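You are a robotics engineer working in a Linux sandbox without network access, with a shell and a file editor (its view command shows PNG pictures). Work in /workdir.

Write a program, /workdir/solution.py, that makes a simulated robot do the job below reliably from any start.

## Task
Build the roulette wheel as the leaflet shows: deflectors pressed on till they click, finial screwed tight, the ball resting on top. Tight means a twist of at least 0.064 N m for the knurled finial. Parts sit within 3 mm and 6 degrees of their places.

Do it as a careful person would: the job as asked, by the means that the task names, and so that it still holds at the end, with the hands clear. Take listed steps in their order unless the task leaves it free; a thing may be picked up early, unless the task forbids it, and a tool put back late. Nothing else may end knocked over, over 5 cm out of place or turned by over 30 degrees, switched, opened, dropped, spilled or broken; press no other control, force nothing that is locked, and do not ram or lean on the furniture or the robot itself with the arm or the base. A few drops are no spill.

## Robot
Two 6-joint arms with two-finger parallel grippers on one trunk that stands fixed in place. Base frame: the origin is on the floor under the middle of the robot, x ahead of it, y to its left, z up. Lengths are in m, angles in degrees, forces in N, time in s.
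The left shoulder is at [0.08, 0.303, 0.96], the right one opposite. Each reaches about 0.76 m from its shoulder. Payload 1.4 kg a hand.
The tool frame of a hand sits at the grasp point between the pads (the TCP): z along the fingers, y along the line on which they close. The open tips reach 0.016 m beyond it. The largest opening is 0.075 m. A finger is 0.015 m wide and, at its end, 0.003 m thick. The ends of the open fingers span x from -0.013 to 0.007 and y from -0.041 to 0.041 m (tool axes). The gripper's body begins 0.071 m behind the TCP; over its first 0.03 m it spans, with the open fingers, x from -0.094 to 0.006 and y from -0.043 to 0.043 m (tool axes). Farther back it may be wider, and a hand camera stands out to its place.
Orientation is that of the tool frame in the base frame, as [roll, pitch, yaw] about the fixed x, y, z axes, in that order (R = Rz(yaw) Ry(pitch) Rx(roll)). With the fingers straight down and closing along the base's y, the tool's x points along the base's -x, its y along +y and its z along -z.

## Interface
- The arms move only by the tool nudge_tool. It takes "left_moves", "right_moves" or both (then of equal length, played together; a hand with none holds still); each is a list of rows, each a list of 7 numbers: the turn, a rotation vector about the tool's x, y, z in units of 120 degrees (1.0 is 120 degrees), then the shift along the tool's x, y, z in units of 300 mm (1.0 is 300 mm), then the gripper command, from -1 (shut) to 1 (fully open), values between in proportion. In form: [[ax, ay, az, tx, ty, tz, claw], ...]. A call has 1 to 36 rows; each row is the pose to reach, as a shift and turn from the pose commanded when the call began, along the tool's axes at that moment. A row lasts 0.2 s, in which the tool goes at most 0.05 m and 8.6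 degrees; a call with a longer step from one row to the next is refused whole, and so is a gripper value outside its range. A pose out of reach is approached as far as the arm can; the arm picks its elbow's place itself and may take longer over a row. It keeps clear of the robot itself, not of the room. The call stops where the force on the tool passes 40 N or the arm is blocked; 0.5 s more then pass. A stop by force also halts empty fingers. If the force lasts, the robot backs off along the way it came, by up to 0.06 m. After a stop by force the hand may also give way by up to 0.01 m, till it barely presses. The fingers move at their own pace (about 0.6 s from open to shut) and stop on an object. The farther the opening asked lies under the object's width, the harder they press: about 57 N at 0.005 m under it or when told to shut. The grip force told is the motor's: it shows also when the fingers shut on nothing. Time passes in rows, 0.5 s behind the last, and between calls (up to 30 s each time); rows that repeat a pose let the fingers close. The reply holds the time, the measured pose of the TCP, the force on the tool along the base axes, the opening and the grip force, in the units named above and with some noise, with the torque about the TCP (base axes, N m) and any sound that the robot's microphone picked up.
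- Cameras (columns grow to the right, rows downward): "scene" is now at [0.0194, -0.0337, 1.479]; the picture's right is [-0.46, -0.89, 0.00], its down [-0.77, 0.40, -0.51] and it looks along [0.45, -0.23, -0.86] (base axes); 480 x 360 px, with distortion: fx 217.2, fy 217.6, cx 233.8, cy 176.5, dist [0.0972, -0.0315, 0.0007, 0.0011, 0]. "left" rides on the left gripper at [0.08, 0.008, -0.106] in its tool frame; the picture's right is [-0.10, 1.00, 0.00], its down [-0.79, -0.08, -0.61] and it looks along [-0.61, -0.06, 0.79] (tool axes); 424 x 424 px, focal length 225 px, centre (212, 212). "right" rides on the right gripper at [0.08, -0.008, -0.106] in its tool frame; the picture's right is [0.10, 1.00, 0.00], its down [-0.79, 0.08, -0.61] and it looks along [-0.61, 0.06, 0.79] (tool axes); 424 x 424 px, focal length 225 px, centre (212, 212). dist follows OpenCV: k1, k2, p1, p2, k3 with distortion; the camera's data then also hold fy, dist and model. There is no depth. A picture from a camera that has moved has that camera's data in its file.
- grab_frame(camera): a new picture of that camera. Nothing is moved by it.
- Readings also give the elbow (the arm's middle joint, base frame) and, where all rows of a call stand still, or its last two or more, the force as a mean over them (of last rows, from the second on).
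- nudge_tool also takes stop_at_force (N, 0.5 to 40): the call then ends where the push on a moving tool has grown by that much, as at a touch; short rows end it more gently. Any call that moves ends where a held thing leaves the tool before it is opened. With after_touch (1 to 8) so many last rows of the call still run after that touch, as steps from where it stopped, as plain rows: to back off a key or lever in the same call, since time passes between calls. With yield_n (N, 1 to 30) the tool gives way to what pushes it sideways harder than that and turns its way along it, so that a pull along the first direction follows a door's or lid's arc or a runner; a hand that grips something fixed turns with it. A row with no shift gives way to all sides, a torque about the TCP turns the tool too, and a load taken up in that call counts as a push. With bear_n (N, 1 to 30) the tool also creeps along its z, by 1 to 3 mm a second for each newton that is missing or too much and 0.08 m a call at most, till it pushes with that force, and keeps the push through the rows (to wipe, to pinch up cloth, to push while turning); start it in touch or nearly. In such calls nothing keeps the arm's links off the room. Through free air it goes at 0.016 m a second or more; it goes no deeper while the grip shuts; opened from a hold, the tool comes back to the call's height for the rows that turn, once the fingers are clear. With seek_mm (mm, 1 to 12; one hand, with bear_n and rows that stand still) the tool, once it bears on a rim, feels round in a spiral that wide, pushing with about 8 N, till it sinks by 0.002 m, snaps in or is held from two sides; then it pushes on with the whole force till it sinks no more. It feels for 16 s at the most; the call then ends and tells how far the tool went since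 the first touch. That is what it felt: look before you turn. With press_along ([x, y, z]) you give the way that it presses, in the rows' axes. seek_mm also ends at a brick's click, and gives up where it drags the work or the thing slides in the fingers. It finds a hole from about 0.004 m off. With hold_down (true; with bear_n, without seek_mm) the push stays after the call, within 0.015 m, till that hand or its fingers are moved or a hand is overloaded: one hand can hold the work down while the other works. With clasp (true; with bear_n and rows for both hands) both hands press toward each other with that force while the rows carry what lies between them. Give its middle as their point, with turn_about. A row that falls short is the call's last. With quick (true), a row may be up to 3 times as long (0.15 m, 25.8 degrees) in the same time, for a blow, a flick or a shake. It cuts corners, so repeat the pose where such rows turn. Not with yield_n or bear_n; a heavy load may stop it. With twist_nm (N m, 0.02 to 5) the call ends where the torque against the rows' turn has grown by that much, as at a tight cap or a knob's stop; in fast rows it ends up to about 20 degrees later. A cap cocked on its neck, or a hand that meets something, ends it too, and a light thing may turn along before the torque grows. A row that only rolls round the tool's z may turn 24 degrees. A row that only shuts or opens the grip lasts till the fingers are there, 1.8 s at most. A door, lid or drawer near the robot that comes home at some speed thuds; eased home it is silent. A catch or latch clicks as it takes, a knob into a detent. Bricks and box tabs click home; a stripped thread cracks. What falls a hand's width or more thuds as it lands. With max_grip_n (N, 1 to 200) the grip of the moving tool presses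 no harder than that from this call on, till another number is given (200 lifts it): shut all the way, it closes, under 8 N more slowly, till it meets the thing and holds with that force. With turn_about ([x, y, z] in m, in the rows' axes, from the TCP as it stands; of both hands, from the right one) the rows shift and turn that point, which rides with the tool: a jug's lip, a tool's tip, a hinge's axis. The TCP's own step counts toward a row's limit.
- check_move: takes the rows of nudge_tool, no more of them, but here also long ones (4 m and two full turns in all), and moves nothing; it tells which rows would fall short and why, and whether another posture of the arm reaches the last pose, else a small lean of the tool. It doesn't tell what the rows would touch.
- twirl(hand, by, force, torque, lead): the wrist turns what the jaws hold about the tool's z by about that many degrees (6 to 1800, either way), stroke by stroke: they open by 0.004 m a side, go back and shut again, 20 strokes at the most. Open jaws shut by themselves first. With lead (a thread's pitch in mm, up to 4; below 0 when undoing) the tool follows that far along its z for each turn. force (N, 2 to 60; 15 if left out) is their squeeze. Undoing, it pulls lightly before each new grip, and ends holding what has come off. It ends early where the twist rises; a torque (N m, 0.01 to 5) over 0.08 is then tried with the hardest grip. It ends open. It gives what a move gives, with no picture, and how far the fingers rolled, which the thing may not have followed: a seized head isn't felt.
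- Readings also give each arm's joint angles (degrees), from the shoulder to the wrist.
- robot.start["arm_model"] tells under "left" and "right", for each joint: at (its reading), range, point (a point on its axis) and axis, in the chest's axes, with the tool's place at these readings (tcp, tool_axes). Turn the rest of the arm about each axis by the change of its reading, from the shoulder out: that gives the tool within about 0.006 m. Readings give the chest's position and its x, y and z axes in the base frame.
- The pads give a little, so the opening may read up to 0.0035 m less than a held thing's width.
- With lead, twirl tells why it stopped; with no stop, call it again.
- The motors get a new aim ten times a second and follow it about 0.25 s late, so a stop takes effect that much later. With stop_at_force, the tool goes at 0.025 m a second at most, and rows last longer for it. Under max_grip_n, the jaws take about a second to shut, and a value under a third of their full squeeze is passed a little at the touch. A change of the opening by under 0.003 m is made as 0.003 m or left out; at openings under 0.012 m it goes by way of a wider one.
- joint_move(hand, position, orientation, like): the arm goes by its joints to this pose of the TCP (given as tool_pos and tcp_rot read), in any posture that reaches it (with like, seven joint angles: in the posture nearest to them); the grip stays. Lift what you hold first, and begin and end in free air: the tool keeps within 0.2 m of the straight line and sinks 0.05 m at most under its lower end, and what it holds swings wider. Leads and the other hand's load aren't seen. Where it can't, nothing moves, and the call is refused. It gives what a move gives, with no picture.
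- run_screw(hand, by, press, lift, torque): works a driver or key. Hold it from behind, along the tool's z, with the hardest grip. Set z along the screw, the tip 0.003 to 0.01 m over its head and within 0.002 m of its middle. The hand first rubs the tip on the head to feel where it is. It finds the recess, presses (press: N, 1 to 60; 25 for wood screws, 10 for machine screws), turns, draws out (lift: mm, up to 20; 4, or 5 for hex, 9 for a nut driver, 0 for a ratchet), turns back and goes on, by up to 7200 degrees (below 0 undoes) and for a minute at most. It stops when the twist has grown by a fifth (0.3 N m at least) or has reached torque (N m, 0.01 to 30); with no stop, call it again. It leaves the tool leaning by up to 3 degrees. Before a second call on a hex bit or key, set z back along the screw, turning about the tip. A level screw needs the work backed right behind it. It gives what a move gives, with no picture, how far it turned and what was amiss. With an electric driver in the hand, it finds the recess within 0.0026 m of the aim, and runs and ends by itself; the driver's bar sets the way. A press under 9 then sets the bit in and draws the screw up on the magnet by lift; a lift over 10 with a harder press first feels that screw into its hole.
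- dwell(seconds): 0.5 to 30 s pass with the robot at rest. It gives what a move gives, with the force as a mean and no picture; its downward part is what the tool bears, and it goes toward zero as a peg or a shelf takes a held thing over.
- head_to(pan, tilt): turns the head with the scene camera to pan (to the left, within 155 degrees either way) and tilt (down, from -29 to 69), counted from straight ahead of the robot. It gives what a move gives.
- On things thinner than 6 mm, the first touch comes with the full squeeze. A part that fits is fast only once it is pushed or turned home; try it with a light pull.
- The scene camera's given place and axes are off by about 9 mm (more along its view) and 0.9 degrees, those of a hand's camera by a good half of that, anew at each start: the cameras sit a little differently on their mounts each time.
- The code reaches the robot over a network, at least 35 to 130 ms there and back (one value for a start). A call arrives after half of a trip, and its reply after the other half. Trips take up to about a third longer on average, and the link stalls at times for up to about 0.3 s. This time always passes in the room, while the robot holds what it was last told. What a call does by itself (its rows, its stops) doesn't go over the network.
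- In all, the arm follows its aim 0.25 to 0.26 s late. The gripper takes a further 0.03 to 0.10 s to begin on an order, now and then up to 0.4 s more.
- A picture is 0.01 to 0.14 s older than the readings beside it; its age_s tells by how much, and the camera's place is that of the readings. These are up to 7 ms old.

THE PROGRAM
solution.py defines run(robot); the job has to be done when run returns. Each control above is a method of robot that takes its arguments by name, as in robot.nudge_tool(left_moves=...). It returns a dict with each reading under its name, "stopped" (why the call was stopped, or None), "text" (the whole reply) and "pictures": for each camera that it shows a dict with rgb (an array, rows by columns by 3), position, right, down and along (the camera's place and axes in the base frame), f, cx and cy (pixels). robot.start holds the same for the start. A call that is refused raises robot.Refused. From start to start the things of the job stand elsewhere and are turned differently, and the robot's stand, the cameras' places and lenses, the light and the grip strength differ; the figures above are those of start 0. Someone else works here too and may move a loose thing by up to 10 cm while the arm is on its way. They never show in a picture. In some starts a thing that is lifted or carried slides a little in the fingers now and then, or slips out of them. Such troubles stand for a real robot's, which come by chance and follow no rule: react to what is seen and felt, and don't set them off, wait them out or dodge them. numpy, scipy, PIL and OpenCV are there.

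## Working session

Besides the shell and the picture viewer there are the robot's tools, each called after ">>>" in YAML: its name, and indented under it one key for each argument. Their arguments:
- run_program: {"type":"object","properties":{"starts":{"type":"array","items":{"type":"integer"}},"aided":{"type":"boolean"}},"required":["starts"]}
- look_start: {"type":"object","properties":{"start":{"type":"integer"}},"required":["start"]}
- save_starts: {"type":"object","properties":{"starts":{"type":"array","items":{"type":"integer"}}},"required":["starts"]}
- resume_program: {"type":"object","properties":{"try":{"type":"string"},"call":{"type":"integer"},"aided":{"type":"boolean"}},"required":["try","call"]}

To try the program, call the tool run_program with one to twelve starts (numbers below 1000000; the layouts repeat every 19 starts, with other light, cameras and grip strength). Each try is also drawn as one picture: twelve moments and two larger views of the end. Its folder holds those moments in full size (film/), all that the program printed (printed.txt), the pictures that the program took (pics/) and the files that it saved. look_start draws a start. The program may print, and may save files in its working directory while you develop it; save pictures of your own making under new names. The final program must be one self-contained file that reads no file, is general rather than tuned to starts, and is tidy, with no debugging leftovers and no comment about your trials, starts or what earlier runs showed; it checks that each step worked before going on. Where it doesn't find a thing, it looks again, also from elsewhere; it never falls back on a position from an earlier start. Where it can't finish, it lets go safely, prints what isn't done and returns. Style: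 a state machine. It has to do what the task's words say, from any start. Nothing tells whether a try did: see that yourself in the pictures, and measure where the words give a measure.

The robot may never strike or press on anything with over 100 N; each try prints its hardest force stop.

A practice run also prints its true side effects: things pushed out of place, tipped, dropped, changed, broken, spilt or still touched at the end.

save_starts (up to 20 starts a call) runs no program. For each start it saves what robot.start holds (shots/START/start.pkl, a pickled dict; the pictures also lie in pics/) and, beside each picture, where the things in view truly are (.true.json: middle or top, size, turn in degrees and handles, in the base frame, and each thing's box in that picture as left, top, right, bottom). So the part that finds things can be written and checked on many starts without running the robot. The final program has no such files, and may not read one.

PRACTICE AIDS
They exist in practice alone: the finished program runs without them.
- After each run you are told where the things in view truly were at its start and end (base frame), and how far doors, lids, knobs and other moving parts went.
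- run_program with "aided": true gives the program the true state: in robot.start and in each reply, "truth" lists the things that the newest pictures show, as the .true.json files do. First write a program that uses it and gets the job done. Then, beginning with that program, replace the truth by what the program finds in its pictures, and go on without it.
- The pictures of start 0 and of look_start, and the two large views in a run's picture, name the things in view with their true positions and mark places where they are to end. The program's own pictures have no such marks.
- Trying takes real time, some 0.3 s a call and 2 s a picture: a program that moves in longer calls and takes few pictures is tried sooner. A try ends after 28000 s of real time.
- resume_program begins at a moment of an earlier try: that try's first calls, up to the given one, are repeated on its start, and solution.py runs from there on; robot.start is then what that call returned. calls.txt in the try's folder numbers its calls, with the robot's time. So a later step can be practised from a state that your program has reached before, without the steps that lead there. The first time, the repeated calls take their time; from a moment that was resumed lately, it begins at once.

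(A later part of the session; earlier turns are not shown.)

```bash
cd /workdir; cat src/e_arm.py
```

```text
# --------------------------------------------------------------------------- calibration and arms

class Trouble(Exception):
    """A step did not work out as planned."""


class Calibration:
    """A Kalman filter over the errors of both arms' readings and the places of the things seen.

    An arm's errors: six joint offsets, shift and tilt of its base, the give of three joints under
    weight, a step in the tool's frame, and what is left over in each joint at the present posture.
    """
    LEFT_OVER = np.full(6, 0.12 * DEG)
    SIGMAS = np.hstack([np.array([0.8, 0.6, 0.6, 2.5, 1.5, 4]) * DEG, [5 * MM] * 3, [0.3 * DEG, 0.5 * DEG],
                        [0.001, 0.002, 0.003], spread(0.8 * MM, 0.25 * DEG), LEFT_OVER])
    SIZE = len(SIGMAS)

    def __init__(self):
        self.errors = np.zeros((2, self.SIZE))
        self.errors[:, 10:14] = -0.7 * DEG, 0.0008, 0, 0.0055
        self.things, self.postures = [], np.zeros((2, 6))
        self.covariance = variances(self.SIGMAS, self.SIGMAS)

    def span(self, item):
        if isinstance(item, Thing):
            return 2 * self.SIZE + 6 * self.things.index(item) + np.arange(6)
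        return item.index * self.SIZE + np.arange(self.SIZE)

    def put(self, thing, T, covariance):
        """Starts afresh with a thing at about this pose."""
        if thing not in self.things:
            self.things.append(thing)
            self.covariance = np.pad(self.covariance, (0, 6))
        span = self.span(thing)
        thing.carrier, thing.place = None, T
        self.covariance[span], self.covariance[:, span] = 0, 0
        self.covariance[np.ix_(span, span)] = covariance

    def hand(self, arm, q, errors=None):
        """The true pose of the tool at these angles of the joints."""
        e = self.errors[arm.index] if errors is None else errors
        bent = q + e[..., :6] + e[..., 20:]
        bent[..., 1:4] += e[..., 11:14] * arm.chain.weight_torques(q)[..., 1:4]
        base = pose(arm.chain.base + e[..., 6:9], rot(e[..., 9:11] @ np.eye(2, 3))) @ pose(-arm.chain.base)
        return base @ arm.chain.forward(bent) @ pose(e[..., 14:17], rot(e[..., 17:20]))

    def visit(self, arm, q):
        """Turns to another posture: what was left over at the last one fades as the joints move on."""
        keep, rest = math.exp(-norm(q - self.postures[arm.index]) / (40 * DEG)), self.span(arm)[-6:]
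        self.postures[arm.index] = q
        self.errors[arm.index, -6:] *= keep
        self.covariance[rest] *= keep
        self.covariance[:, rest] *= keep
        self.covariance[rest, rest] += (1 - keep ** 2) * self.LEFT_OVER ** 2

    def slopes(self, view, thing):
        """How a thing seems to step in a view with each of the unknowns."""
        hands = self.hand(view.arm, view.links, self.errors[view.arm.index] + 1e-5 * np.eye(self.SIZE))
        slopes = np.zeros((6, len(self.covariance)))
        slopes[:, self.span(view.arm)] = gap(view.hand @ inv(hands) @ thing.pose, thing.pose).T / 1e-5
        slopes[:, self.span(thing)] = np.eye(6)
        return slopes

    def doubt(self, view, thing):
        """How far from its pose a thing may seem to be in a view."""
        view.recall()
        slopes = self.slopes(view, thing)
        return slopes @ self.covariance @ slopes.T + misreading(view.eye, thing)

    def learn(self, view, thing, found):
        """Takes in a fit that began from the thing's pose and its doubt."""
        doubt = self.doubt(view, thing)
        gain = self.covariance @ self.slopes(view, thing).T @ np.linalg.inv(doubt)
        change = gain @ gap(found.pose, thing.pose)
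        self.covariance -= gain @ (doubt - found.covariance) @ gain.T
        self.errors += change[:2 * self.SIZE].reshape(2, -1)
        for other, step in zip(self.things, change[2 * self.SIZE:].reshape(-1, 6)):
            if other.place is not None and not other.carrier:
                other.place = moved(other.place, step)
        view.recall()

    def save(self):
        return self.errors.copy(), self.covariance.copy(), self.postures.copy(), [t.place for t in self.things]

    def restore(self, saved):
        self.errors, self.covariance, self.postures, places = saved
        for thing, place in zip(self.things, places):
            thing.place = place


class HandView(View):
    """A picture of a hand's camera, which keeps the posture that it was taken in."""

    def __init__(self, arm, picture):
        super().__init__(picture['rgb'], None, picture['f'], (picture['cx'] - 0.5, picture['cy'] - 0.5))
        self.arm, self.links, self.opening = arm, arm.links, arm.opening
        self.recall()

    def recall(self):
        """Brings the camera's pose up to date with the calibration."""
        self.arm.calibration.visit(self.arm, self.links)
        self.hand = self.arm.calibration.hand(self.arm, self.links)
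        self.camera = self.hand @ self.arm.mount

    def without_hand(self):
        self.recall()
        for corners in sides(FINGER.corners, self.opening) + [PALM.corners]:
            self.cover(apply(self.hand, corners))
        self.fields = {}
        return self

    def share_in_sight(self, thing):
        """How much of a thing's outline lies in the open part of the picture, if it is near enough."""
        self.recall()
        edges = self.outline(thing.shape, thing.pose, every=5, whole=True)
        points = apply(thing.pose, edges[:, :3])
        return np.mean(self.shows(self.project(points)) & (norm(points - self.eye) < 0.5)) if len(points) else 0.0

    def spot(self, kind, place):
        """The best fit of a kind of part near a place, with its pose in the hand's frame."""
        found = spot_part(self, kind, place)
        found.pose = inv(self.hand) @ found.pose
        return found


class Arm:
    """One arm: its readings, its command, its camera, and its moves in true poses."""
    ROW_SHIFT, ROW_TURN, MOST_ROWS = 0.04, 7.5 * DEG, 36
    PLAY = np.array([0.14, 0, 0, 0, 0.09, 0.04]) * DEG
    STIFFNESS = np.array([80, 80, 80, 10, 10, 10])
    DEAD = PLAY + np.array([0.14, 0.32, 0.18, 0.14, 0.16, 0.18]) * DEG

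    def __init__(self, robot, side, calibration):
        self.robot, self.side, self.calibration = robot, side, calibration
        self.index, self.sign = (0, 1) if side == 'left' else (1, -1)
        self.chain = Chain(np.add(robot.start['chest position'], [0.06, 0.3 * self.sign, 0]))
        self.q, self.play, self.sounds = None, np.zeros(6), ''
        self.take(robot.start)
        self.command, self.sag, self.taken_up = self.read, np.zeros(6), np.zeros(6)
        self.claw = 1.0
        self.held = None
        self.mount = self.first_mount = inv(self.read) @ camera_of(robot.start['pictures'][side])

    def take(self, reply):
        self.reply = reply
        turn = Rotation.from_euler('xyz', reply[self.side + '_tcp_rot'], degrees=True)
        self.read = pose(reply[self.side + '_tool_pos'], turn.as_matrix())
        self.opening = reply[self.side + '_gripper_width']
        self.force = np.array(reply[self.side + '_force'])
        self.sounds += str(reply.get('heard') or '')
        before, self.q = self.q, self.chain.inverse(self.read)
        if before is not None:
            self.play = np.clip(self.play - (self.q - before), -self.PLAY, self.PLAY)
        self.calibration.visit(self, self.links)

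    @property
    def links(self):
        """The joints' angles, which trail the motors' by their play."""
        return self.q + self.play

    @property
    def pose(self):
        return self.calibration.hand(self, self.links)

    def distance(self, places):
        return norm((places - self.chain.base)[..., :2])

    def joints_for(self, T):
        """The joints' angles at which the tool has this true pose."""
        read = T @ inv(self.pose) @ self.read
        for _ in range(3):
            q = self.chain.inverse(read)
            read = T @ inv(self.calibration.hand(self, q)) @ self.chain.forward(q)
        return self.chain.inverse(read)

    def reaches(self, T):
        """The joints' slack at true poses."""
        return self.chain.slack(self.joints_for(T))

    def send(self, commands, touching=False, **options):
        """Runs through commanded poses, a row each.  In free air, notes how the joints sag."""
        for first in range(0, len(commands), self.MOST_ROWS):
            batch = np.array(commands[first:first + self.MOST_ROWS])
            relative = inv(self.command) @ batch
            rows = np.column_stack([rotvec(axes(relative)) / (120 * DEG), pos(relative) / 0.3,
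                                    np.full(len(batch), self.claw)])
            self.take(self.robot.nudge_tool(**{self.side + '_moves': rows.tolist()}, **options))
            for turn in np.diff(self.chain.inverse(np.array([self.command, *batch])), axis=0):
                self.taken_up = np.clip(self.taken_up + turn, -self.DEAD, self.DEAD)
            self.command = batch[-1]
            if self.reply['stopped']:
                self.command = self.read
                return False
            if 'out of reach' in self.reply['text']:
                self.command = self.chain.forward(self.links + self.taken_up + self.sag)
                return False
        if not touching:
            self.sag += 0.7 * (self.chain.inverse(self.command) - self.links - self.taken_up - self.sag)
        return True

    def eased(self, path, pace=1.0):
        """The poses of path(0..1) in rows that begin and end gently."""
        fine = gap(path(np.linspace(0, 1, 21)[1:]), path(np.linspace(0, 1, 21)[:-1]))
        rows = 20 * max(norm(fine[:, :3]).max() / self.ROW_SHIFT, norm(fine[:, 3:]).max() / self.ROW_TURN) / pace
        speeds = np.ones(max(1, math.ceil(rows)))
        if len(speeds) > 1:
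            speeds = np.hstack([0.4, speeds, 0.5, 0.15])
        return path(np.cumsum(speeds) / speeds.sum())

    def swing(self, goal, pace=1.0):
        """Goes to a posture, straight in the joints' space."""
        for _ in range(5):
            q = self.chain.inverse(self.command)
            if self.send(self.eased(lambda u: self.chain.forward(q + np.outer(u, goal + self.sag - q)), pace)):
                return
            if not self.reply['stopped'] and abs(self.q - goal).max() < 3 * DEG:
                return
            if not self.chain.strain(self.q):
                break
            pace = min(pace, 0.4)
        raise Trouble(f'the {self.side} arm was stopped: {self.reply["stopped"] or "out of reach"}')

    def glide(self, command, pace=1.0, **options):
        """Moves the commanded pose in a straight line."""
        step = gap(command, self.command)
        return self.send(self.eased(lambda u: moved(self.command, np.outer(u, step)), pace), **options)

    def command_for(self, T, push=(0, 0, 0)):
        """The command that takes the tool to a true pose, there to push with the fingertips by a force."""
        goal = self.joints_for(T)
        take_up = np.clip(self.taken_up + 3 * (goal - self.links), -self.DEAD, self.DEAD)
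        give = np.hstack([push, np.cross(TIP * T[:3, 2], push)]) @ self.chain.jacobian(goal) / self.STIFFNESS
        return self.chain.forward(goal + self.sag + take_up + give)

    def line(self, T, push=(0, 0, 0), **options):
        return self.glide(self.command_for(T, push), 0.3, **options)

    def miss(self, T):
        """How far the fingertips are from a pose; height counts less, a degree as a millimetre."""
        tips = pose([0, 0, TIP])
        step = gap(T @ tips, self.pose @ tips)
        return max(norm(step[:2]), abs(step[2]) / 1.5, norm(step[3:] * [1, 1, 0.5]) * 0.7 * MM / DEG)

    def settle(self, T, within=0.7 * MM):
        """Moves and corrects till the soft joints have truly brought the tool to a pose."""
        sag, misses = self.sag.copy(), [self.miss(T)]
        while misses[-1] > within and len(misses) < 8:
            self.line(T)
            misses.append(self.miss(T))
            if len(misses) > 2 and min(misses[-2:]) > max(3 * MM, 0.75 * misses[-2]):
                self.sag = sag
                trace('blocked', np.array(misses) / MM, self.force)
                raise Trouble(f'something is in the way of the {self.side} hand')

    def rise(self, height, **options):
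        self.line(raised(self.pose, height), **options)

    def dab(self, T):
        """Comes down through a pose by the shoulder alone, which is surer than by three sticking joints."""
        shoulder = np.eye(6)[1]
        turn = shoulder / self.distance(pos(T))
        self.settle(self.calibration.hand(self, self.joints_for(T) - 3 * MM * turn), 0.5 * MM)
        goal = self.chain.inverse(self.command) + 11 * MM * turn + shoulder * (self.DEAD - self.taken_up)
        self.glide(self.chain.forward(goal), 0.2, touching=True)

    def set_opening(self, opening, **options):
        self.claw = float(np.clip(2 * opening / FULL_OPENING - 1, -1, 1))
        self.send([self.command] * 2, touching=True, **options)

    def picture(self):
        return HandView(self, self.robot.grab_frame(camera=self.side)['pictures'][self.side])

    def view(self):
        return self.picture().without_hand()

    def clearance(self, T, things, floor=0.0):
        """How near the hand, with what it holds, comes to the things at true poses."""
        points = hand_points(self.opening)
        if self.held:
            points = np.vstack([points, apply(self.held.place, self.held.shape.points)])
        points = apply(T, points)
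        return np.minimum(clearance(points, things), points[..., 2].min(-1) - TABLE - floor)
```

```bash
cd /workdir; cat src/f_bench.py
```

```text
# ------------------------------------------------------------------------- the bench and its motions

class Bench:
    """What is known of the table, and the moves and looks that do not touch anything."""
    PARKED = np.array([55, -20, 100, 80, 0, 0]) * DEG

    def __init__(self, robot):
        self.robot = robot
        self.calibration = Calibration()
        self.arms = [Arm(robot, side, self.calibration) for side in ('right', 'left')]
        self.bowl, self.leaflet = Thing(BOWL), Thing(LEAFLET, name='leaflet')
        self.parts = [Part(kind) for kind in KINDS.values() for _ in range(4 if kind.name == 'deflector' else 1)]
        self.leads, self.suspects, self.mistaken, self.bad_spots = [], [], {}, []
        self.border = None
        self.working = None
        self.calibrated = set()
        self.bowl_found = False
        self.random = np.random.default_rng(0)

    def things(self, *without):
        """All that stands on the table."""
        return [thing for thing in [self.bowl, self.leaflet] + self.parts
                if thing.place is not None and thing not in without and thing.carrier not in self.arms]

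    def loose(self, *without):
        return [thing for thing in self.things(self.bowl, self.leaflet, *without) if not thing.carrier]

    # ---- moving through the air

    def parking(self, arm):
        return self.PARKED * [arm.sign, 1, 1, 1, 1, 1]

    def use(self, arm):
        """One arm works at a time; the other waits out of the way."""
        if self.working not in (None, arm):
            self.travel(self.working, self.calibration.hand(self.working, self.parking(self.working)))
        self.working = arm

    def detours(self, arm, T):
        """Postures above a pose and nearer to the shoulder, with what each costs."""
        up, back = grid([0, 0.03, 0.07, 0.12, 0.18], [0, 0.03, 0.08, 0.16]).T
        inward = -level(heading(pos(T) - arm.chain.base))
        q = arm.joints_for(pose(pos(T) + np.outer(up, UP) + np.outer(back, inward), axes(T)))
        usable = arm.chain.slack(q) > min(2 * DEG, arm.chain.slack(q[0]) - 1e-6)
        strain = np.maximum(arm.chain.strain(q) - arm.chain.strain(q[0]), 0)
        return q[usable], (up + 1.3 * back + 0.2 * strain)[usable]

    def travel(self, arm, goal, margin=0.022, pace=1.0):
        """Takes the hand to a true pose, over and round whatever is in the way."""
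        self.use(arm)
        things = self.things()

        def room(q):
            return arm.clearance(self.calibration.hand(arm, q), things, floor=0.025)

        def is_free(a, b, least):
            count = 3 + int(abs(b - a).max() / (2.5 * DEG))
            return np.all(room(np.linspace(a, b, count)) > least)

        (exits, exit_costs), (entries, entry_costs) = self.detours(arm, arm.pose), self.detours(arm, goal)
        first, last = exits[0], entries[0]
        if arm.chain.slack(last) < 0:
            raise Trouble('a pose is out of reach')
        near_start, near_goal = (min(margin, room(q) - 2 * MM) for q in (first, last))
        short = norm(pos(goal) - pos(arm.pose)) < 0.08
        if is_free(first, last, min(near_start, near_goal) if short else margin):
            return arm.swing(last, pace=pace)
        exit_room, entry_room = room(exits), room(entries)
        for k in np.argsort(np.add.outer(exit_costs, entry_costs), axis=None):
            i, j = divmod(k, len(entries))
            if (min(exit_room[i], entry_room[j]) > margin and is_free(first, exits[i], near_start)
                    and is_free(entries[j], last, near_goal) and is_free(exits[i], entries[j], margin)):
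                for q in [exits[i]] * bool(i) + [entries[j]] * bool(j):
                    arm.swing(q, pace)
                return arm.swing(last, pace)
        raise Trouble('no free way for the hand')

    # ---- looking

    def viewpoints(self, arm, target, distance, yaw=None, pitch=0.0, aim=18 * DEG):
        """Hand poses from which the camera sees the target below the fingers, the best first."""
        radial = heading(target - arm.chain.base)
        turn, tip, farther = grid(steps(120, 10) * DEG, np.arange(0, 61, 6) * DEG, [1, 1.2, 1.5, 2]).T
        R = hand_axes(radial + turn, tip)
        ray = np.array([-math.sin(aim), 0, math.cos(aim)])
        T = pose(target - np.einsum('nij,nj->ni', R, pos(arm.mount) + np.outer(distance * farther, ray)), R)
        q = arm.joints_for(T)
        order = np.argsort(abs(wrap(radial + turn - (radial if yaw is None else yaw))) + 2 * abs(tip - pitch)
                           + 3 * farther + arm.chain.strain(q))
        screens = [Thing(BARE_BOWL, self.bowl.pose), self.leaflet]
        for k in order[(arm.chain.slack(q[order]) > 6 * DEG) & (q[order, 2] > 38 * DEG)]:
            eye = pos(T[k] @ arm.mount)
            if (not any(screen.hides(target[None], eye)[0] for screen in screens)
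                    and arm.clearance(T[k], self.things(), floor=0.025) > 0.022):
                yield T[k]

    def look_at(self, arm, target, distance, **wishes):
        for T in self.viewpoints(arm, target, distance, **wishes):
            self.travel(arm, T)
            return arm.view()
        raise Trouble('no place to look from')

    def arm_for(self, place):
        """The arm that is best put to look at a place, ready to do so."""
        arm = min(self.arms, key=lambda arm: arm.distance(place) - 0.1 * (arm is self.working)
                  - 0.1 * (arm in self.calibrated) + 0.3 * (arm.distance(place) > 0.68))
        self.calibrate(arm)
        return arm

    def accept(self, view, thing, found, least):
        """Takes a fit into the calibration, if it is good and no great surprise."""
        step = gap(found.pose, thing.pose)
        surprise = step @ np.linalg.solve(self.calibration.doubt(view, thing), step)
        trace('see', thing.name, found.score, found.count, surprise, step / spread(MM, DEG))
        if found.score < least or found.count < 15 or surprise > 30:
            return False
        self.calibration.learn(view, thing, found)
        return True

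    def see_bowl(self, view):
        doubt, prior = self.calibration.doubt(view, self.bowl), self.bowl.pose
        others = [part for part in self.parts if part.carrier]
        start = search(view, BARE_BOWL, prior, doubt, others).pose
        play = min(3 / math.sqrt(np.linalg.inv(doubt)[5, 5]), math.pi / 4)
        if play > 2.5 * DEG:
            turns = steps(play, 0.25 * DEG)
            pegs = view.outline(PEGS_ALONE, start, whole=True)
            scores = view.score(pegs, start @ upright((0, 0, 0), turns), 1) - 0.1 * (turns / play) ** 2
            start = start @ upright((0, 0, 0), turns[scores.argmax()])
        return self.accept(view, self.bowl, fit([(view, BOWL)], start, prior, doubt, (2, 1.5), others), 0.7)

    def see(self, view, thing, slack=0.0):
        """Tells whether a view shows a thing at about its place, and learns from that."""
        if self.bowl in (thing, thing.carrier):
            return self.see_bowl(view)
        found = search(view, thing.shape, thing.pose, self.calibration.doubt(view, thing), self.things(thing))
        if thing is self.leaflet:
            return self.accept(view, thing, found, 0.7)
        seen = self.accept(view, thing, judged(view, thing.kind, found), thing.kind.least - slack)
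        if seen and thing.name == 'wheel':
            thing.place = thing.place @ upright((0, 0, 0), green_pocket(view, thing.pose) or 0.0)
        return seen

    def check_bowl(self, view):
        """The bowl must show at its place, unless the wheel in the hand hides most of it."""
        held = [view.arm.held] if view.arm.held else []
        if not self.see_bowl(view) and len(view.outline(BOWL, self.bowl.pose, held)) > 80:
            self.bowl_found = False
            raise Trouble('the bowl is not where it was')

    def close_view(self, arm, part, turn=0.0):
        return self.look_at(arm, part.centre, 0.17 + part.kind.radius, yaw=heading(part.centre - arm.chain.base) + turn)

    def see_held(self, view):
        """Finds how the part lies between the fingers."""
        part, turn = view.arm.held, np.kron(np.eye(2), axes(view.hand))
        prior = view.hand @ part.gripped
        play = turn @ variances(np.array([1.5, 0.4, 1.0]) * MM, np.array([0.4, 0.5, 1.5]) * DEG) @ turn.T
        found = search(view, part.shape, prior, play + misreading(view.eye, part))
        doubt = play + misreading(view.eye, part, 5)
        part.place = inv(view.hand) @ moved(prior, play @ np.linalg.solve(doubt, gap(found.pose, prior)))
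        trace('held', found.score, found.count, gap(part.place, part.gripped) / spread(MM, DEG))
        return found.score

    # ---- finding the bowl

    def park(self):
        """Takes both arms up and aside, before anything is known of the table."""
        for arm in self.arms:
            arm.glide(raised(arm.read, max(1.04 - arm.read[2, 3], 0.001)))
            arm.swing(self.parking(arm))

    def head_look(self, pan, tilt):
        self.robot.head_to(pan=float(pan), tilt=float(tilt))
        return head_view(self.robot.grab_frame(camera='scene')['pictures']['scene'])

    def spot_bowl(self):
        """The bowl and the leaflet, as the head's camera sees them."""
        self.use(None)
        first = self.robot.start['head pan, tilt'][0]
        for turn in (0, -30, 30, -60, 60):
            view = self.head_look(first + turn, 50)
            place, score = spot_bowl(view)
            if score > 0.5:
                if self.calibrated:
                    return place, self.leaflet.pose
                leaflet, contrast = spot_leaflet(view, place)
                if contrast > 0.25:
                    return place, leaflet
        raise Trouble('the bowl and the leaflet were not found')

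    def find_bowl(self):
        """Finds the bowl from afar, then exactly.  At first, its side that faces the leaflet is the back."""
        place, leaflet = self.spot_bowl()
        if not self.calibrated:
            self.calibration.put(self.leaflet, leaflet, standing(0.015, 3 * DEG))
        front = self.bowl if self.calibrated else self.leaflet
        self.calibration.put(self.bowl, upright([*place[:2], TABLE], heading(front.pose[:, 0])),
                             standing(0.015, 12 * DEG))
        if self.calibrated:
            arm = min(self.calibrated, key=lambda arm: arm.distance(place))
            if not self.see_bowl(self.look_at(arm, place + 0.05 * UP, 0.27, pitch=10 * DEG)):
                raise Trouble('the bowl is not where it seemed to be')
        else:
            self.arm_for(place)
            self.leaflet.place = moved(leaflet, [*(pos(self.bowl.pose) - place)[:2], 0, 0, 0, 0])
        self.bowl_found = True

    def calibrate(self, arm):
        """Finds the camera's place on the hand and the arm's errors, from looks into the bowl."""
        if arm in self.calibrated:
            return
        self.use(arm)
        centre = pos(self.bowl.pose) + 0.05 * UP
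        radial, views = heading(centre - arm.chain.base), []
        for turn, pitch, distance in ((0, 10, 0.27), (-50, 10, 0.24), (50, 10, 0.24), (0, 30, 0.23)):
            goal = next(self.viewpoints(arm, centre, distance, radial + turn * DEG, pitch * DEG), None)
            if goal is not None:
                self.travel(arm, goal)
                views.append(arm.picture())
        saved, (arm.mount, score) = self.calibration.save(), fit_mount(arm.first_mount, views)
        if score < 0.4 or not all(self.see_bowl(view.without_hand()) for view in views):
            self.calibration.restore(saved)
            self.bowl_found = False
            raise Trouble(f'the {arm.side} camera did not see the bowl where it was')
        self.calibrated.add(arm)

    # ---- finding the parts

    def masked(self, view, *without):
        """The view with all known things left out, after learning from them."""
        for thing in self.things(*without):
            if not thing.carrier and view.share_in_sight(thing) > 0.3:
                self.see(view, thing)
        for thing in self.things(*without):
            self.mask(view, thing)
        return view

    def mask(self, view, thing):
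        view.cover_shape(thing.shape, thing.pose, 3 if isinstance(thing, Part) else 5)
        if thing.name == 'ball':
            view.cover_shape(STAND, raised(thing.pose, -0.01))

    def scan(self, centre, radius, within):
        """Masked views that between them show the table round a place, from within some distance."""
        cells = grid(centre[0] + steps(radius, 0.02), centre[1] + steps(radius, 0.02), [TABLE + 5 * MM])
        cells = cells[(norm(cells - centre) < radius) & (cells[:, 0] > 0.2) & (self.leaflet.local(cells)[:, 1] < -0.03)
                      & (np.minimum(*[arm.distance(cells) for arm in self.arms]) < 0.77)
                      & (clearance(cells[:, None], self.things()) > 0.015)]
        views, unaimed = [], norm(cells - centre) < 0.47
        while len(views) < 8 / within and unaimed.any():
            gain = (norm(cells[unaimed, None] - cells) < 0.1) @ (1.3 - norm(cells - centre) / radius)
            if views and gain.max() < 4:
                break
            target = cells[unaimed][gain.argmax()]
            unaimed &= norm(cells - target) > 0.06
            arm = self.arm_for(target)
            yaw = heading(target - arm.chain.base) + self.random.uniform(-40, 40) * DEG * (self.border is not None)
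            goals = self.viewpoints(arm, target, min(0.26, 0.7 * within), yaw)
            goal = next((T for T in goals if T[2, 3] > TABLE + 0.07), None)
            if goal is not None:
                self.travel(arm, goal)
                view = self.masked(arm.view())
                shown = view.shows(view.project(cells[:, None] + 0.01 * level(QUARTERS))).all(1)
                unseen = ~(view.takes_in(cells, within) & shown)
                cells, unaimed, views = cells[unseen], unaimed[unseen], views + [view]
                trace('scan', arm.side, target, len(cells))
        return views

    def look_for(self, kind, views):
        """Looks for the lost parts of a kind in the views, and in the close ones that are added on the way."""
        lost = [part for part in self.parts if part.kind is kind and part.place is None]
        tried, searched = list(self.mistaken.get(kind, [])), 0
        while lost and searched < len(views) < 50:
            sightings = [(view, view.spot(kind, place)) for view in views[searched:]
                         for place in likely_places(view.without_hand(), kind, 8 if kind.paint is jagged else 3)]
            searched = len(views)
            for view, found in sorted(sightings, key=lambda sighting: -sighting[1].score):
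                view.recall()
                T = view.hand @ found.pose
                if (lost and found.score > kind.least and view.shows(view.project(apply(T, kind.shape.centre[None])))[0]
                        and all(norm(pos(T) - other) > 0.012 for other in tried)):
                    tried.append(pos(T))
                    if self.confirm(lost[-1], T, view, views):
                        lost.pop()

    def look_for_parts(self, centre, radius, within):
        """Looks for the parts whose places are unknown, round a place."""
        views = self.scan(centre, radius, within)
        for kind in KINDS.values():
            self.look_for(kind, views)
        if self.border is None:
            self.border = ConvexHull(np.vstack([apply(thing.pose, thing.shape.points)[:, :2]
                                                for thing in self.things()])).equations

    def sighted(self, view, part, T):
        """Starts afresh with a part that a view seems to show at this pose."""
        self.put(part, T, 0.03)
        found = fit([(view, part.shape)], T, part.pose, self.calibration.doubt(view, part), (1.5, 1.5))
        self.accept(view, part, found, 0)

    def confirm(self, part, T, first, views):
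        """Takes a part to be where the first view seems to show it, if two more or a close one agree."""
        self.put(part, T, 0.03)
        saved = self.calibration.save()
        self.sighted(first, part, T)
        others = [view for view in views if view is not first and view.share_in_sight(part) > 0.6]
        votes = [self.see(view, part) for view in sorted(others, key=lambda view: norm(view.eye - part.centre))[:3]]
        trace('try', part.name, part.centre, tilt_of(part.pose) / DEG, votes)
        confirmed = votes.count(True) > 1 and not part.askew
        if not confirmed:
            try:
                view = self.masked(self.close_view(first.arm, part), part)
                found = view.spot(part.kind, part.centre * [1, 1, 0] + TABLE * UP)
                trace('close', found.score)
                if found.score > part.kind.least:
                    self.sighted(view, part, view.hand @ found.pose)
                confirmed = found.score > part.kind.least or self.see(view, part)
                if confirmed:
                    views.append(view)
            except Trouble as trouble:
                print(f'No close look at a possible {part.name}: {trouble}')
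        if not confirmed:
            self.calibration.restore(saved)
            part.place = None
            return False
        trace('found', part.name, part.centre, tilt_of(part.pose) / DEG)
        for view in views:
            view.recall()
            self.mask(view, part)
        return True

    def put(self, part, T, shift):
        """Notes that a part lies on the table at about this pose; flat, unless it plainly leans."""
        part.inspected, part.tried = False, []
        turn = 12 * DEG if 1 < part.kind.copies < 36 else 0.1 * DEG
        if tilt_of(T) > 4 * DEG:
            return self.calibration.put(part, T, variances([shift, shift, 3 * MM, 4 * DEG, 4 * DEG, 4 * DEG]))
        floor = part.kind.floors[abs(TABLE + part.kind.floors - T[2, 3]).argmin()]
        self.calibration.put(part, upright([*pos(T)[:2], TABLE + floor], heading(T[:, 0])), standing(shift, turn))
```

```bash
cd /workdir; cat src/h_handling.py
```

```text
# ------------------------------------------------------------------------------------- handling

@dataclass
class Carry:
    """Which arm takes which part by which grasp, and the pose in which the part is to end."""
    cost: float
    part: Part = None
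    arm: Arm = None
    grasp: tuple = None
    goal: np.ndarray = None
    seat: np.ndarray = None    # With a seat, the goal is in the bowl's frame; without, on the table.


class Handler(Bench):
    """Plans how to carry parts, picks them up and sets them down.

    Costs of grasps are tables like a kind's grasps: a row for each turn in which the part looks
    alike.  A part that is taken by one grasp can be left by any other in the same column.
    """
    GAP, RAIL, RELAY_COST = 6 * MM, 0.045, 0.7

    def outside(self, points):
        """How far points lie outside the part of the table that the things stood on."""
        return (points[..., :2] @ self.border[:, :2].T + self.border[:, 2]).max(-1)

    def room(self, hands, opening, things):
        """The hand's clearance at these poses; away from the things, the table may have a rail."""
        points = apply(hands, hand_points(opening))
        body = points[:, 2 * len(FINGER.points):]
        height = body[..., 2] - TABLE
        low = height < self.RAIL
        height[low] = np.minimum(height[low], 0.03 - self.outside(body[low]))
        return np.min([clearance(points, things, 0.012), height.min(-1) - 5 * MM,
                       10 * (points[..., 2].min(-1) - TABLE)], 0)

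    def grasp_costs(self, arm, part, T, lift=0.05, gap=GAP, columns=True, without=()):
        """What each grasp costs for the part at a pose and up to `lift` above; infinite if it fails."""
        hands, opening = T @ part.kind.grasps, part.kind.width + 2 * gap
        pitch, slope = np.arctan2(-hands[..., 2, 0], -hands[..., 2, 2]), abs(hands[..., 2, 1])
        usable = columns & (abs(pitch - 12 * DEG) < 52 * DEG) & (slope < 0.5)
        usable[usable] = arm.chain.slack(arm.chain.inverse(hands[usable])) > -8 * DEG
        costs = np.full(usable.shape, np.inf)
        if usable.any():
            hands, pitch, slope = hands[usable], pitch[usable], slope[usable]
            q = arm.joints_for(np.array([hands, raised(hands, lift)]))
            slack = arm.chain.slack(q).min(0)
            room = np.where(slack > 3 * DEG, 1.0, 0.0)
            for height in (0, 0.02):
                free = room > 0
                room[free] = np.minimum(room[free], self.room(raised(hands[free], height), opening,
                                                              self.things(part, *without)))
            posture = 0.1 * abs(q[0, :, 5]) + np.maximum(25 * DEG - slack, 0) + 0.3 * arm.chain.strain(q).max(0)
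            tips = apply(hands, np.array([[0, opening / 2, TIP], [0, -opening / 2, TIP]]))
            risk = 100 * np.maximum(6 * MM - room, 0) + 30 * np.maximum(self.outside(tips).max(-1), 0)
            costs[usable] = np.where(room > 0, abs(pitch) + np.maximum(-pitch, 0) + slope + posture + risk, np.inf)
        return costs + abs(part.kind.yaw) * (part.name == 'deflector') + 20 * part.kind.pinch

    def lying_on(self, part):
        """The loose parts that cover some of this one."""
        points = apply(part.pose, part.shape.points)
        return [other for other in self.loose(part)
                if other.askew and other.centre[2] > part.centre[2] and other.hides(points, part.centre + UP).any()]

    def take_costs(self, arm, part, without=()):
        costs = np.full(part.kind.grasps.shape[:2], np.inf)
        if part.carrier is arm:
            costs[part.grasp] = 0
        elif part.carrier not in self.arms and set(self.lying_on(part)) <= set(without):
            costs = self.grasp_costs(arm, part, part.pose, without=without)
            for line in part.tried:
                costs += 2 * ((part.pose @ part.kind.grasps)[..., :3, 1] @ line) ** 6
        return costs

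    def seat_costs(self, arm, part, seat):
        kind = part.kind
        costs = 2 * self.grasp_costs(arm, part, self.bowl.pose @ raised(seat, kind.drop),
                                     SPINDLE_TOP + 0.025 - kind.seat - kind.drop, 4 * MM)
        if part.name == 'deflector':
            costs[:, kind.yaw != 0] = np.inf
        if part.name == 'finial':
            stroke = np.isfinite(costs).sum(0)
            costs += np.where(stroke > 6, 25 / np.maximum(stroke, 1), np.inf)
        return costs

    def plan_fitting(self, part, seat, takes, gives):
        """The best way to carry a part straight to its seat."""
        carries = []
        if part.carrier is self.bowl:
            takes = gives = {arm: takes[arm] + gives[arm] for arm in self.arms}
        for arm in self.arms:
            totals = takes[arm].min(0) + gives[arm].min(0)
            column = totals.argmin()
            i, j = takes[arm][:, column].argmin(), gives[arm][:, column].argmin()
            carries.append(Carry(totals[column], part, arm, (i, column), seat @ part.kind.turns[j - i], seat))
        return min(carries, key=lambda carry: carry.cost)

    def free_spots(self, part, away):
        """Poses on the table with room round them, at least so far away from the part, in no order."""
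        centre = pos(self.bowl.pose)
        spots = self.random.permutation(grid(centre[0] + steps(0.6, 0.015), centre[1] + steps(0.6, 0.015), [TABLE]))
        spots = spots[(self.outside(spots) < 0.01 - part.kind.radius) & (norm(spots - part.centre) > away)]
        for bad in self.bad_spots:
            spots = spots[norm(spots - bad) > 0.06]
        discs = spots[:, None] + 5 * MM * UP + (part.kind.radius + 8 * MM) * np.vstack(
            [size * level(np.arange(16) * math.pi / 8) for size in (0, 0.35, 0.7, 1)])
        spots = spots[clearance(discs, self.things(part)) > 0.012]
        return upright(spots, self.random.uniform(0, 2 * math.pi, len(spots)))

    def plan_relay(self, part, takes, gives=None, rest=np.eye(4)):
        """The best way to set a part down elsewhere, flat or as `rest` tells, and to go on from there."""
        def onward(T):
            if gives is None:
                return norm(pos(T) - pos(part.pose))
            costs = [(self.grasp_costs(arm, part, T, columns=worthwhile(gives[arm])).min(0) + gives[arm].min(0)).min()
                     for arm in self.arms]
            return min(*costs, 20 + 10 * norm(pos(T) - pos(self.bowl.pose)))

        def worthwhile(costs):
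            return costs.min(0) < costs.min() + 0.8

        best, tried = Carry(np.inf), 0
        away = max(0.04 + part.kind.radius * (gives is None), (2 * part.kind.radius + 0.01) * part.askew)
        for T in self.free_spots(part, away)[:250] @ rest:
            for arm in self.arms:
                puts = self.grasp_costs(arm, part, T, columns=worthwhile(takes[arm]))
                totals = takes[arm].min(0) + puts.min(0) + self.RELAY_COST + 0.5 * (arm not in self.calibrated)
                column = totals.argmin()
                if totals[column] < best.cost:
                    i, j = takes[arm][:, column].argmin(), puts[:, column].argmin()
                    carry = Carry(totals[column] + onward(T), part, arm, (i, column), T @ part.kind.turns[j - i])
                    best, tried = min(best, carry, key=lambda carry: carry.cost), tried + 1
            if tried > (25 if best.cost < 20 else 60):
                break
        return best

    def plan(self, parts, seats):
        """The best next carry that brings one of the parts to one of the seats, or nearer to it."""
        takes = {part: {arm: self.take_costs(arm, part) for arm in self.arms} for part in parts}
        gives = [{arm: self.seat_costs(arm, parts[0], seat) for arm in self.arms} for seat in seats]
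        best = min([Carry(np.inf)] + [self.plan_fitting(part, seat, takes[part], give) for part in parts
                                      for seat, give in zip(seats, gives) if not part.askew or part.carrier is self.bowl],
                   key=lambda carry: carry.cost)

        def least(costs):
            return min(table.min() for table in costs.values())

        part, give = min(parts, key=lambda part: least(takes[part])), min(gives, key=least, default=None)
        if not np.isfinite(least(takes[part])) or part.carrier is self.bowl or (part.name == 'ball' and best.part):
            return best
        if give is None or best.cost > least(takes[part]) + least(give) + 2 * self.RELAY_COST:
            best = min(best, self.plan_relay(part, takes[part], give), key=lambda carry: carry.cost)
        return best if best.part else self.plan_turn(part, takes[part])

    def plan_turn(self, part, takes):
        """Lays a part that is on its side so that it can be stood up from there."""
        kind = part.kind
        if not kind.sideways.any() or (tilt_of(part.pose) < 60 * DEG and not part.carrier):
            return Carry(np.inf)
        standing_up = np.where(kind.sideways | (kind.pitch > 55 * DEG), np.inf, np.zeros(kind.grasps.shape[:2]))
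        lying = pose([-kind.height / 2, 0, kind.radius], rot([0, math.pi / 2, 0]))
        return self.plan_relay(part, takes, dict.fromkeys(self.arms, standing_up), lying)

    def in_the_way(self, parts):
        """A loose part without which one of these could be gripped."""
        for part in parts:
            loose = sorted(self.loose(part), key=lambda other: norm(other.centre - part.centre) - other.kind.radius)
            for without in [[other] for other in loose[:4]] + [loose[:2], loose[:4]]:
                if any(np.isfinite(self.take_costs(arm, part, without)).any() for arm in self.arms):
                    yield without[0]

    # ---- doing

    def inspect(self, part):
        """Looks closely at a part and at what stands round it; tells whether it is there."""
        arm = self.arm_for(part.centre)
        for turn in (0, 50, -50):
            view = self.close_view(arm, part, turn * DEG)
            if view.share_in_sight(self.bowl) > 0.4:
                self.check_bowl(view)
            if self.see(view, part) and (part.name != 'wheel' or green_pocket(view, part.pose) is not None):
                self.suspects += [other for other in self.loose(part) if view.share_in_sight(other) > 0.8
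                                  and not self.see(view, other) and not other.inspected
                                  and norm(other.centre - part.centre) < 0.08 + other.kind.radius]
                return True
        return False

    def pick(self, carry):
        """Grips the part and lifts it, unless it is on its spindle already."""
        arm, part, kind = carry.arm, carry.part, carry.part.kind
        grasp, above = kind.grasps[carry.grasp], kind.height - kind.lows[0] + 8 * MM
        part.inspected = False
        part.tried.append((part.pose @ grasp)[:3, 1])
        self.calibrate(arm)
        self.travel(arm, raised(part.pose @ grasp, above + 0.03))
        arm.set_opening(kind.width + 2 * self.GAP + 3 * MM)
        for height in (above, 4 * MM, 0):
            if not self.see(arm.view(), part, 0.1) and height > 4 * MM:
                self.suspects.append(part)
                raise Trouble(f'the {part.name} does not show under the hand')
            arm.settle(raised(part.pose @ grasp, height), within=0.8 * MM + height / 5)
            trace('settled', gap(arm.pose, raised(part.pose @ grasp, height)) / spread(MM, DEG))
        self.see(arm.view(), part, 0.1)
        arm.set_opening(0, max_grip_n=200)
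        step = gap(inv(arm.pose) @ part.pose, inv(grasp))
        trace('gripped', arm.opening / MM, arm.reply[arm.side + '_gripper_force'], step / spread(MM, DEG))
        if abs(arm.opening + MM - kind.width) > 4 * MM:
            arm.set_opening(max(arm.opening, kind.width) + 2 * self.GAP)
            self.suspects.append(part)
            raise Trouble(f'the fingers did not close on the {part.name}')
        if part.askew:
            self.leads.append(pos(part.pose))
        threaded = part.carrier is self.bowl
        part.carrier, part.grasp, arm.held = arm, carry.grasp, part
        part.place = part.gripped = moved(inv(grasp), step * [1, 0, 1, 0, 1, 0])
        if not threaded:
            arm.rise(0.04)
            self.check_grip(arm)

    def check_grip(self, arm):
        if arm.opening < arm.held.kind.width - 6 * MM:
            part, arm.held = arm.held, None
            self.lose(part)
            raise Trouble(f'the {part.name} slipped out of the fingers')

    def lose(self, part):
        self.leads.append(pos(part.pose) * [1, 1, 0] + TABLE * UP)
        part.carrier = part.place = None

    def release(self, arm, gap):
        part, arm.held = arm.held, None
        arm.set_opening(arm.opening + 2 * gap)
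        part.hand_over(self.bowl)

    def set_down(self, carry):
        arm, part = carry.arm, carry.part
        self.see_held(arm.view())
        T = carry.goal @ inv(part.place)
        self.travel(arm, raised(T, 0.04))
        self.check_grip(arm)
        self.bad_spots.append(pos(carry.goal))
        arm.settle(raised(T, 0.012), within=2 * MM)
        for depth in (3 * MM, 8 * MM, 13 * MM):
            arm.line(raised(T, -depth), touching=True)
            trace('down', gap(arm.pose, T) / spread(MM, DEG), arm.force)
            if arm.pose[2, 3] > T[2, 3] - depth + 3 * MM:
                break
        if arm.pose[2, 3] > T[2, 3] + 7 * MM:
            raise Trouble(f'the {part.name} did not get down to the table')
        self.bad_spots.pop()
        arm.rise(0, touching=True)
        self.release(arm, self.GAP)
        self.put(part, pose([*pos(part.pose)[:2], carry.goal[2, 3]], axes(carry.goal)), 3 * MM)
        arm.rise(part.kind.height + 0.02)
```

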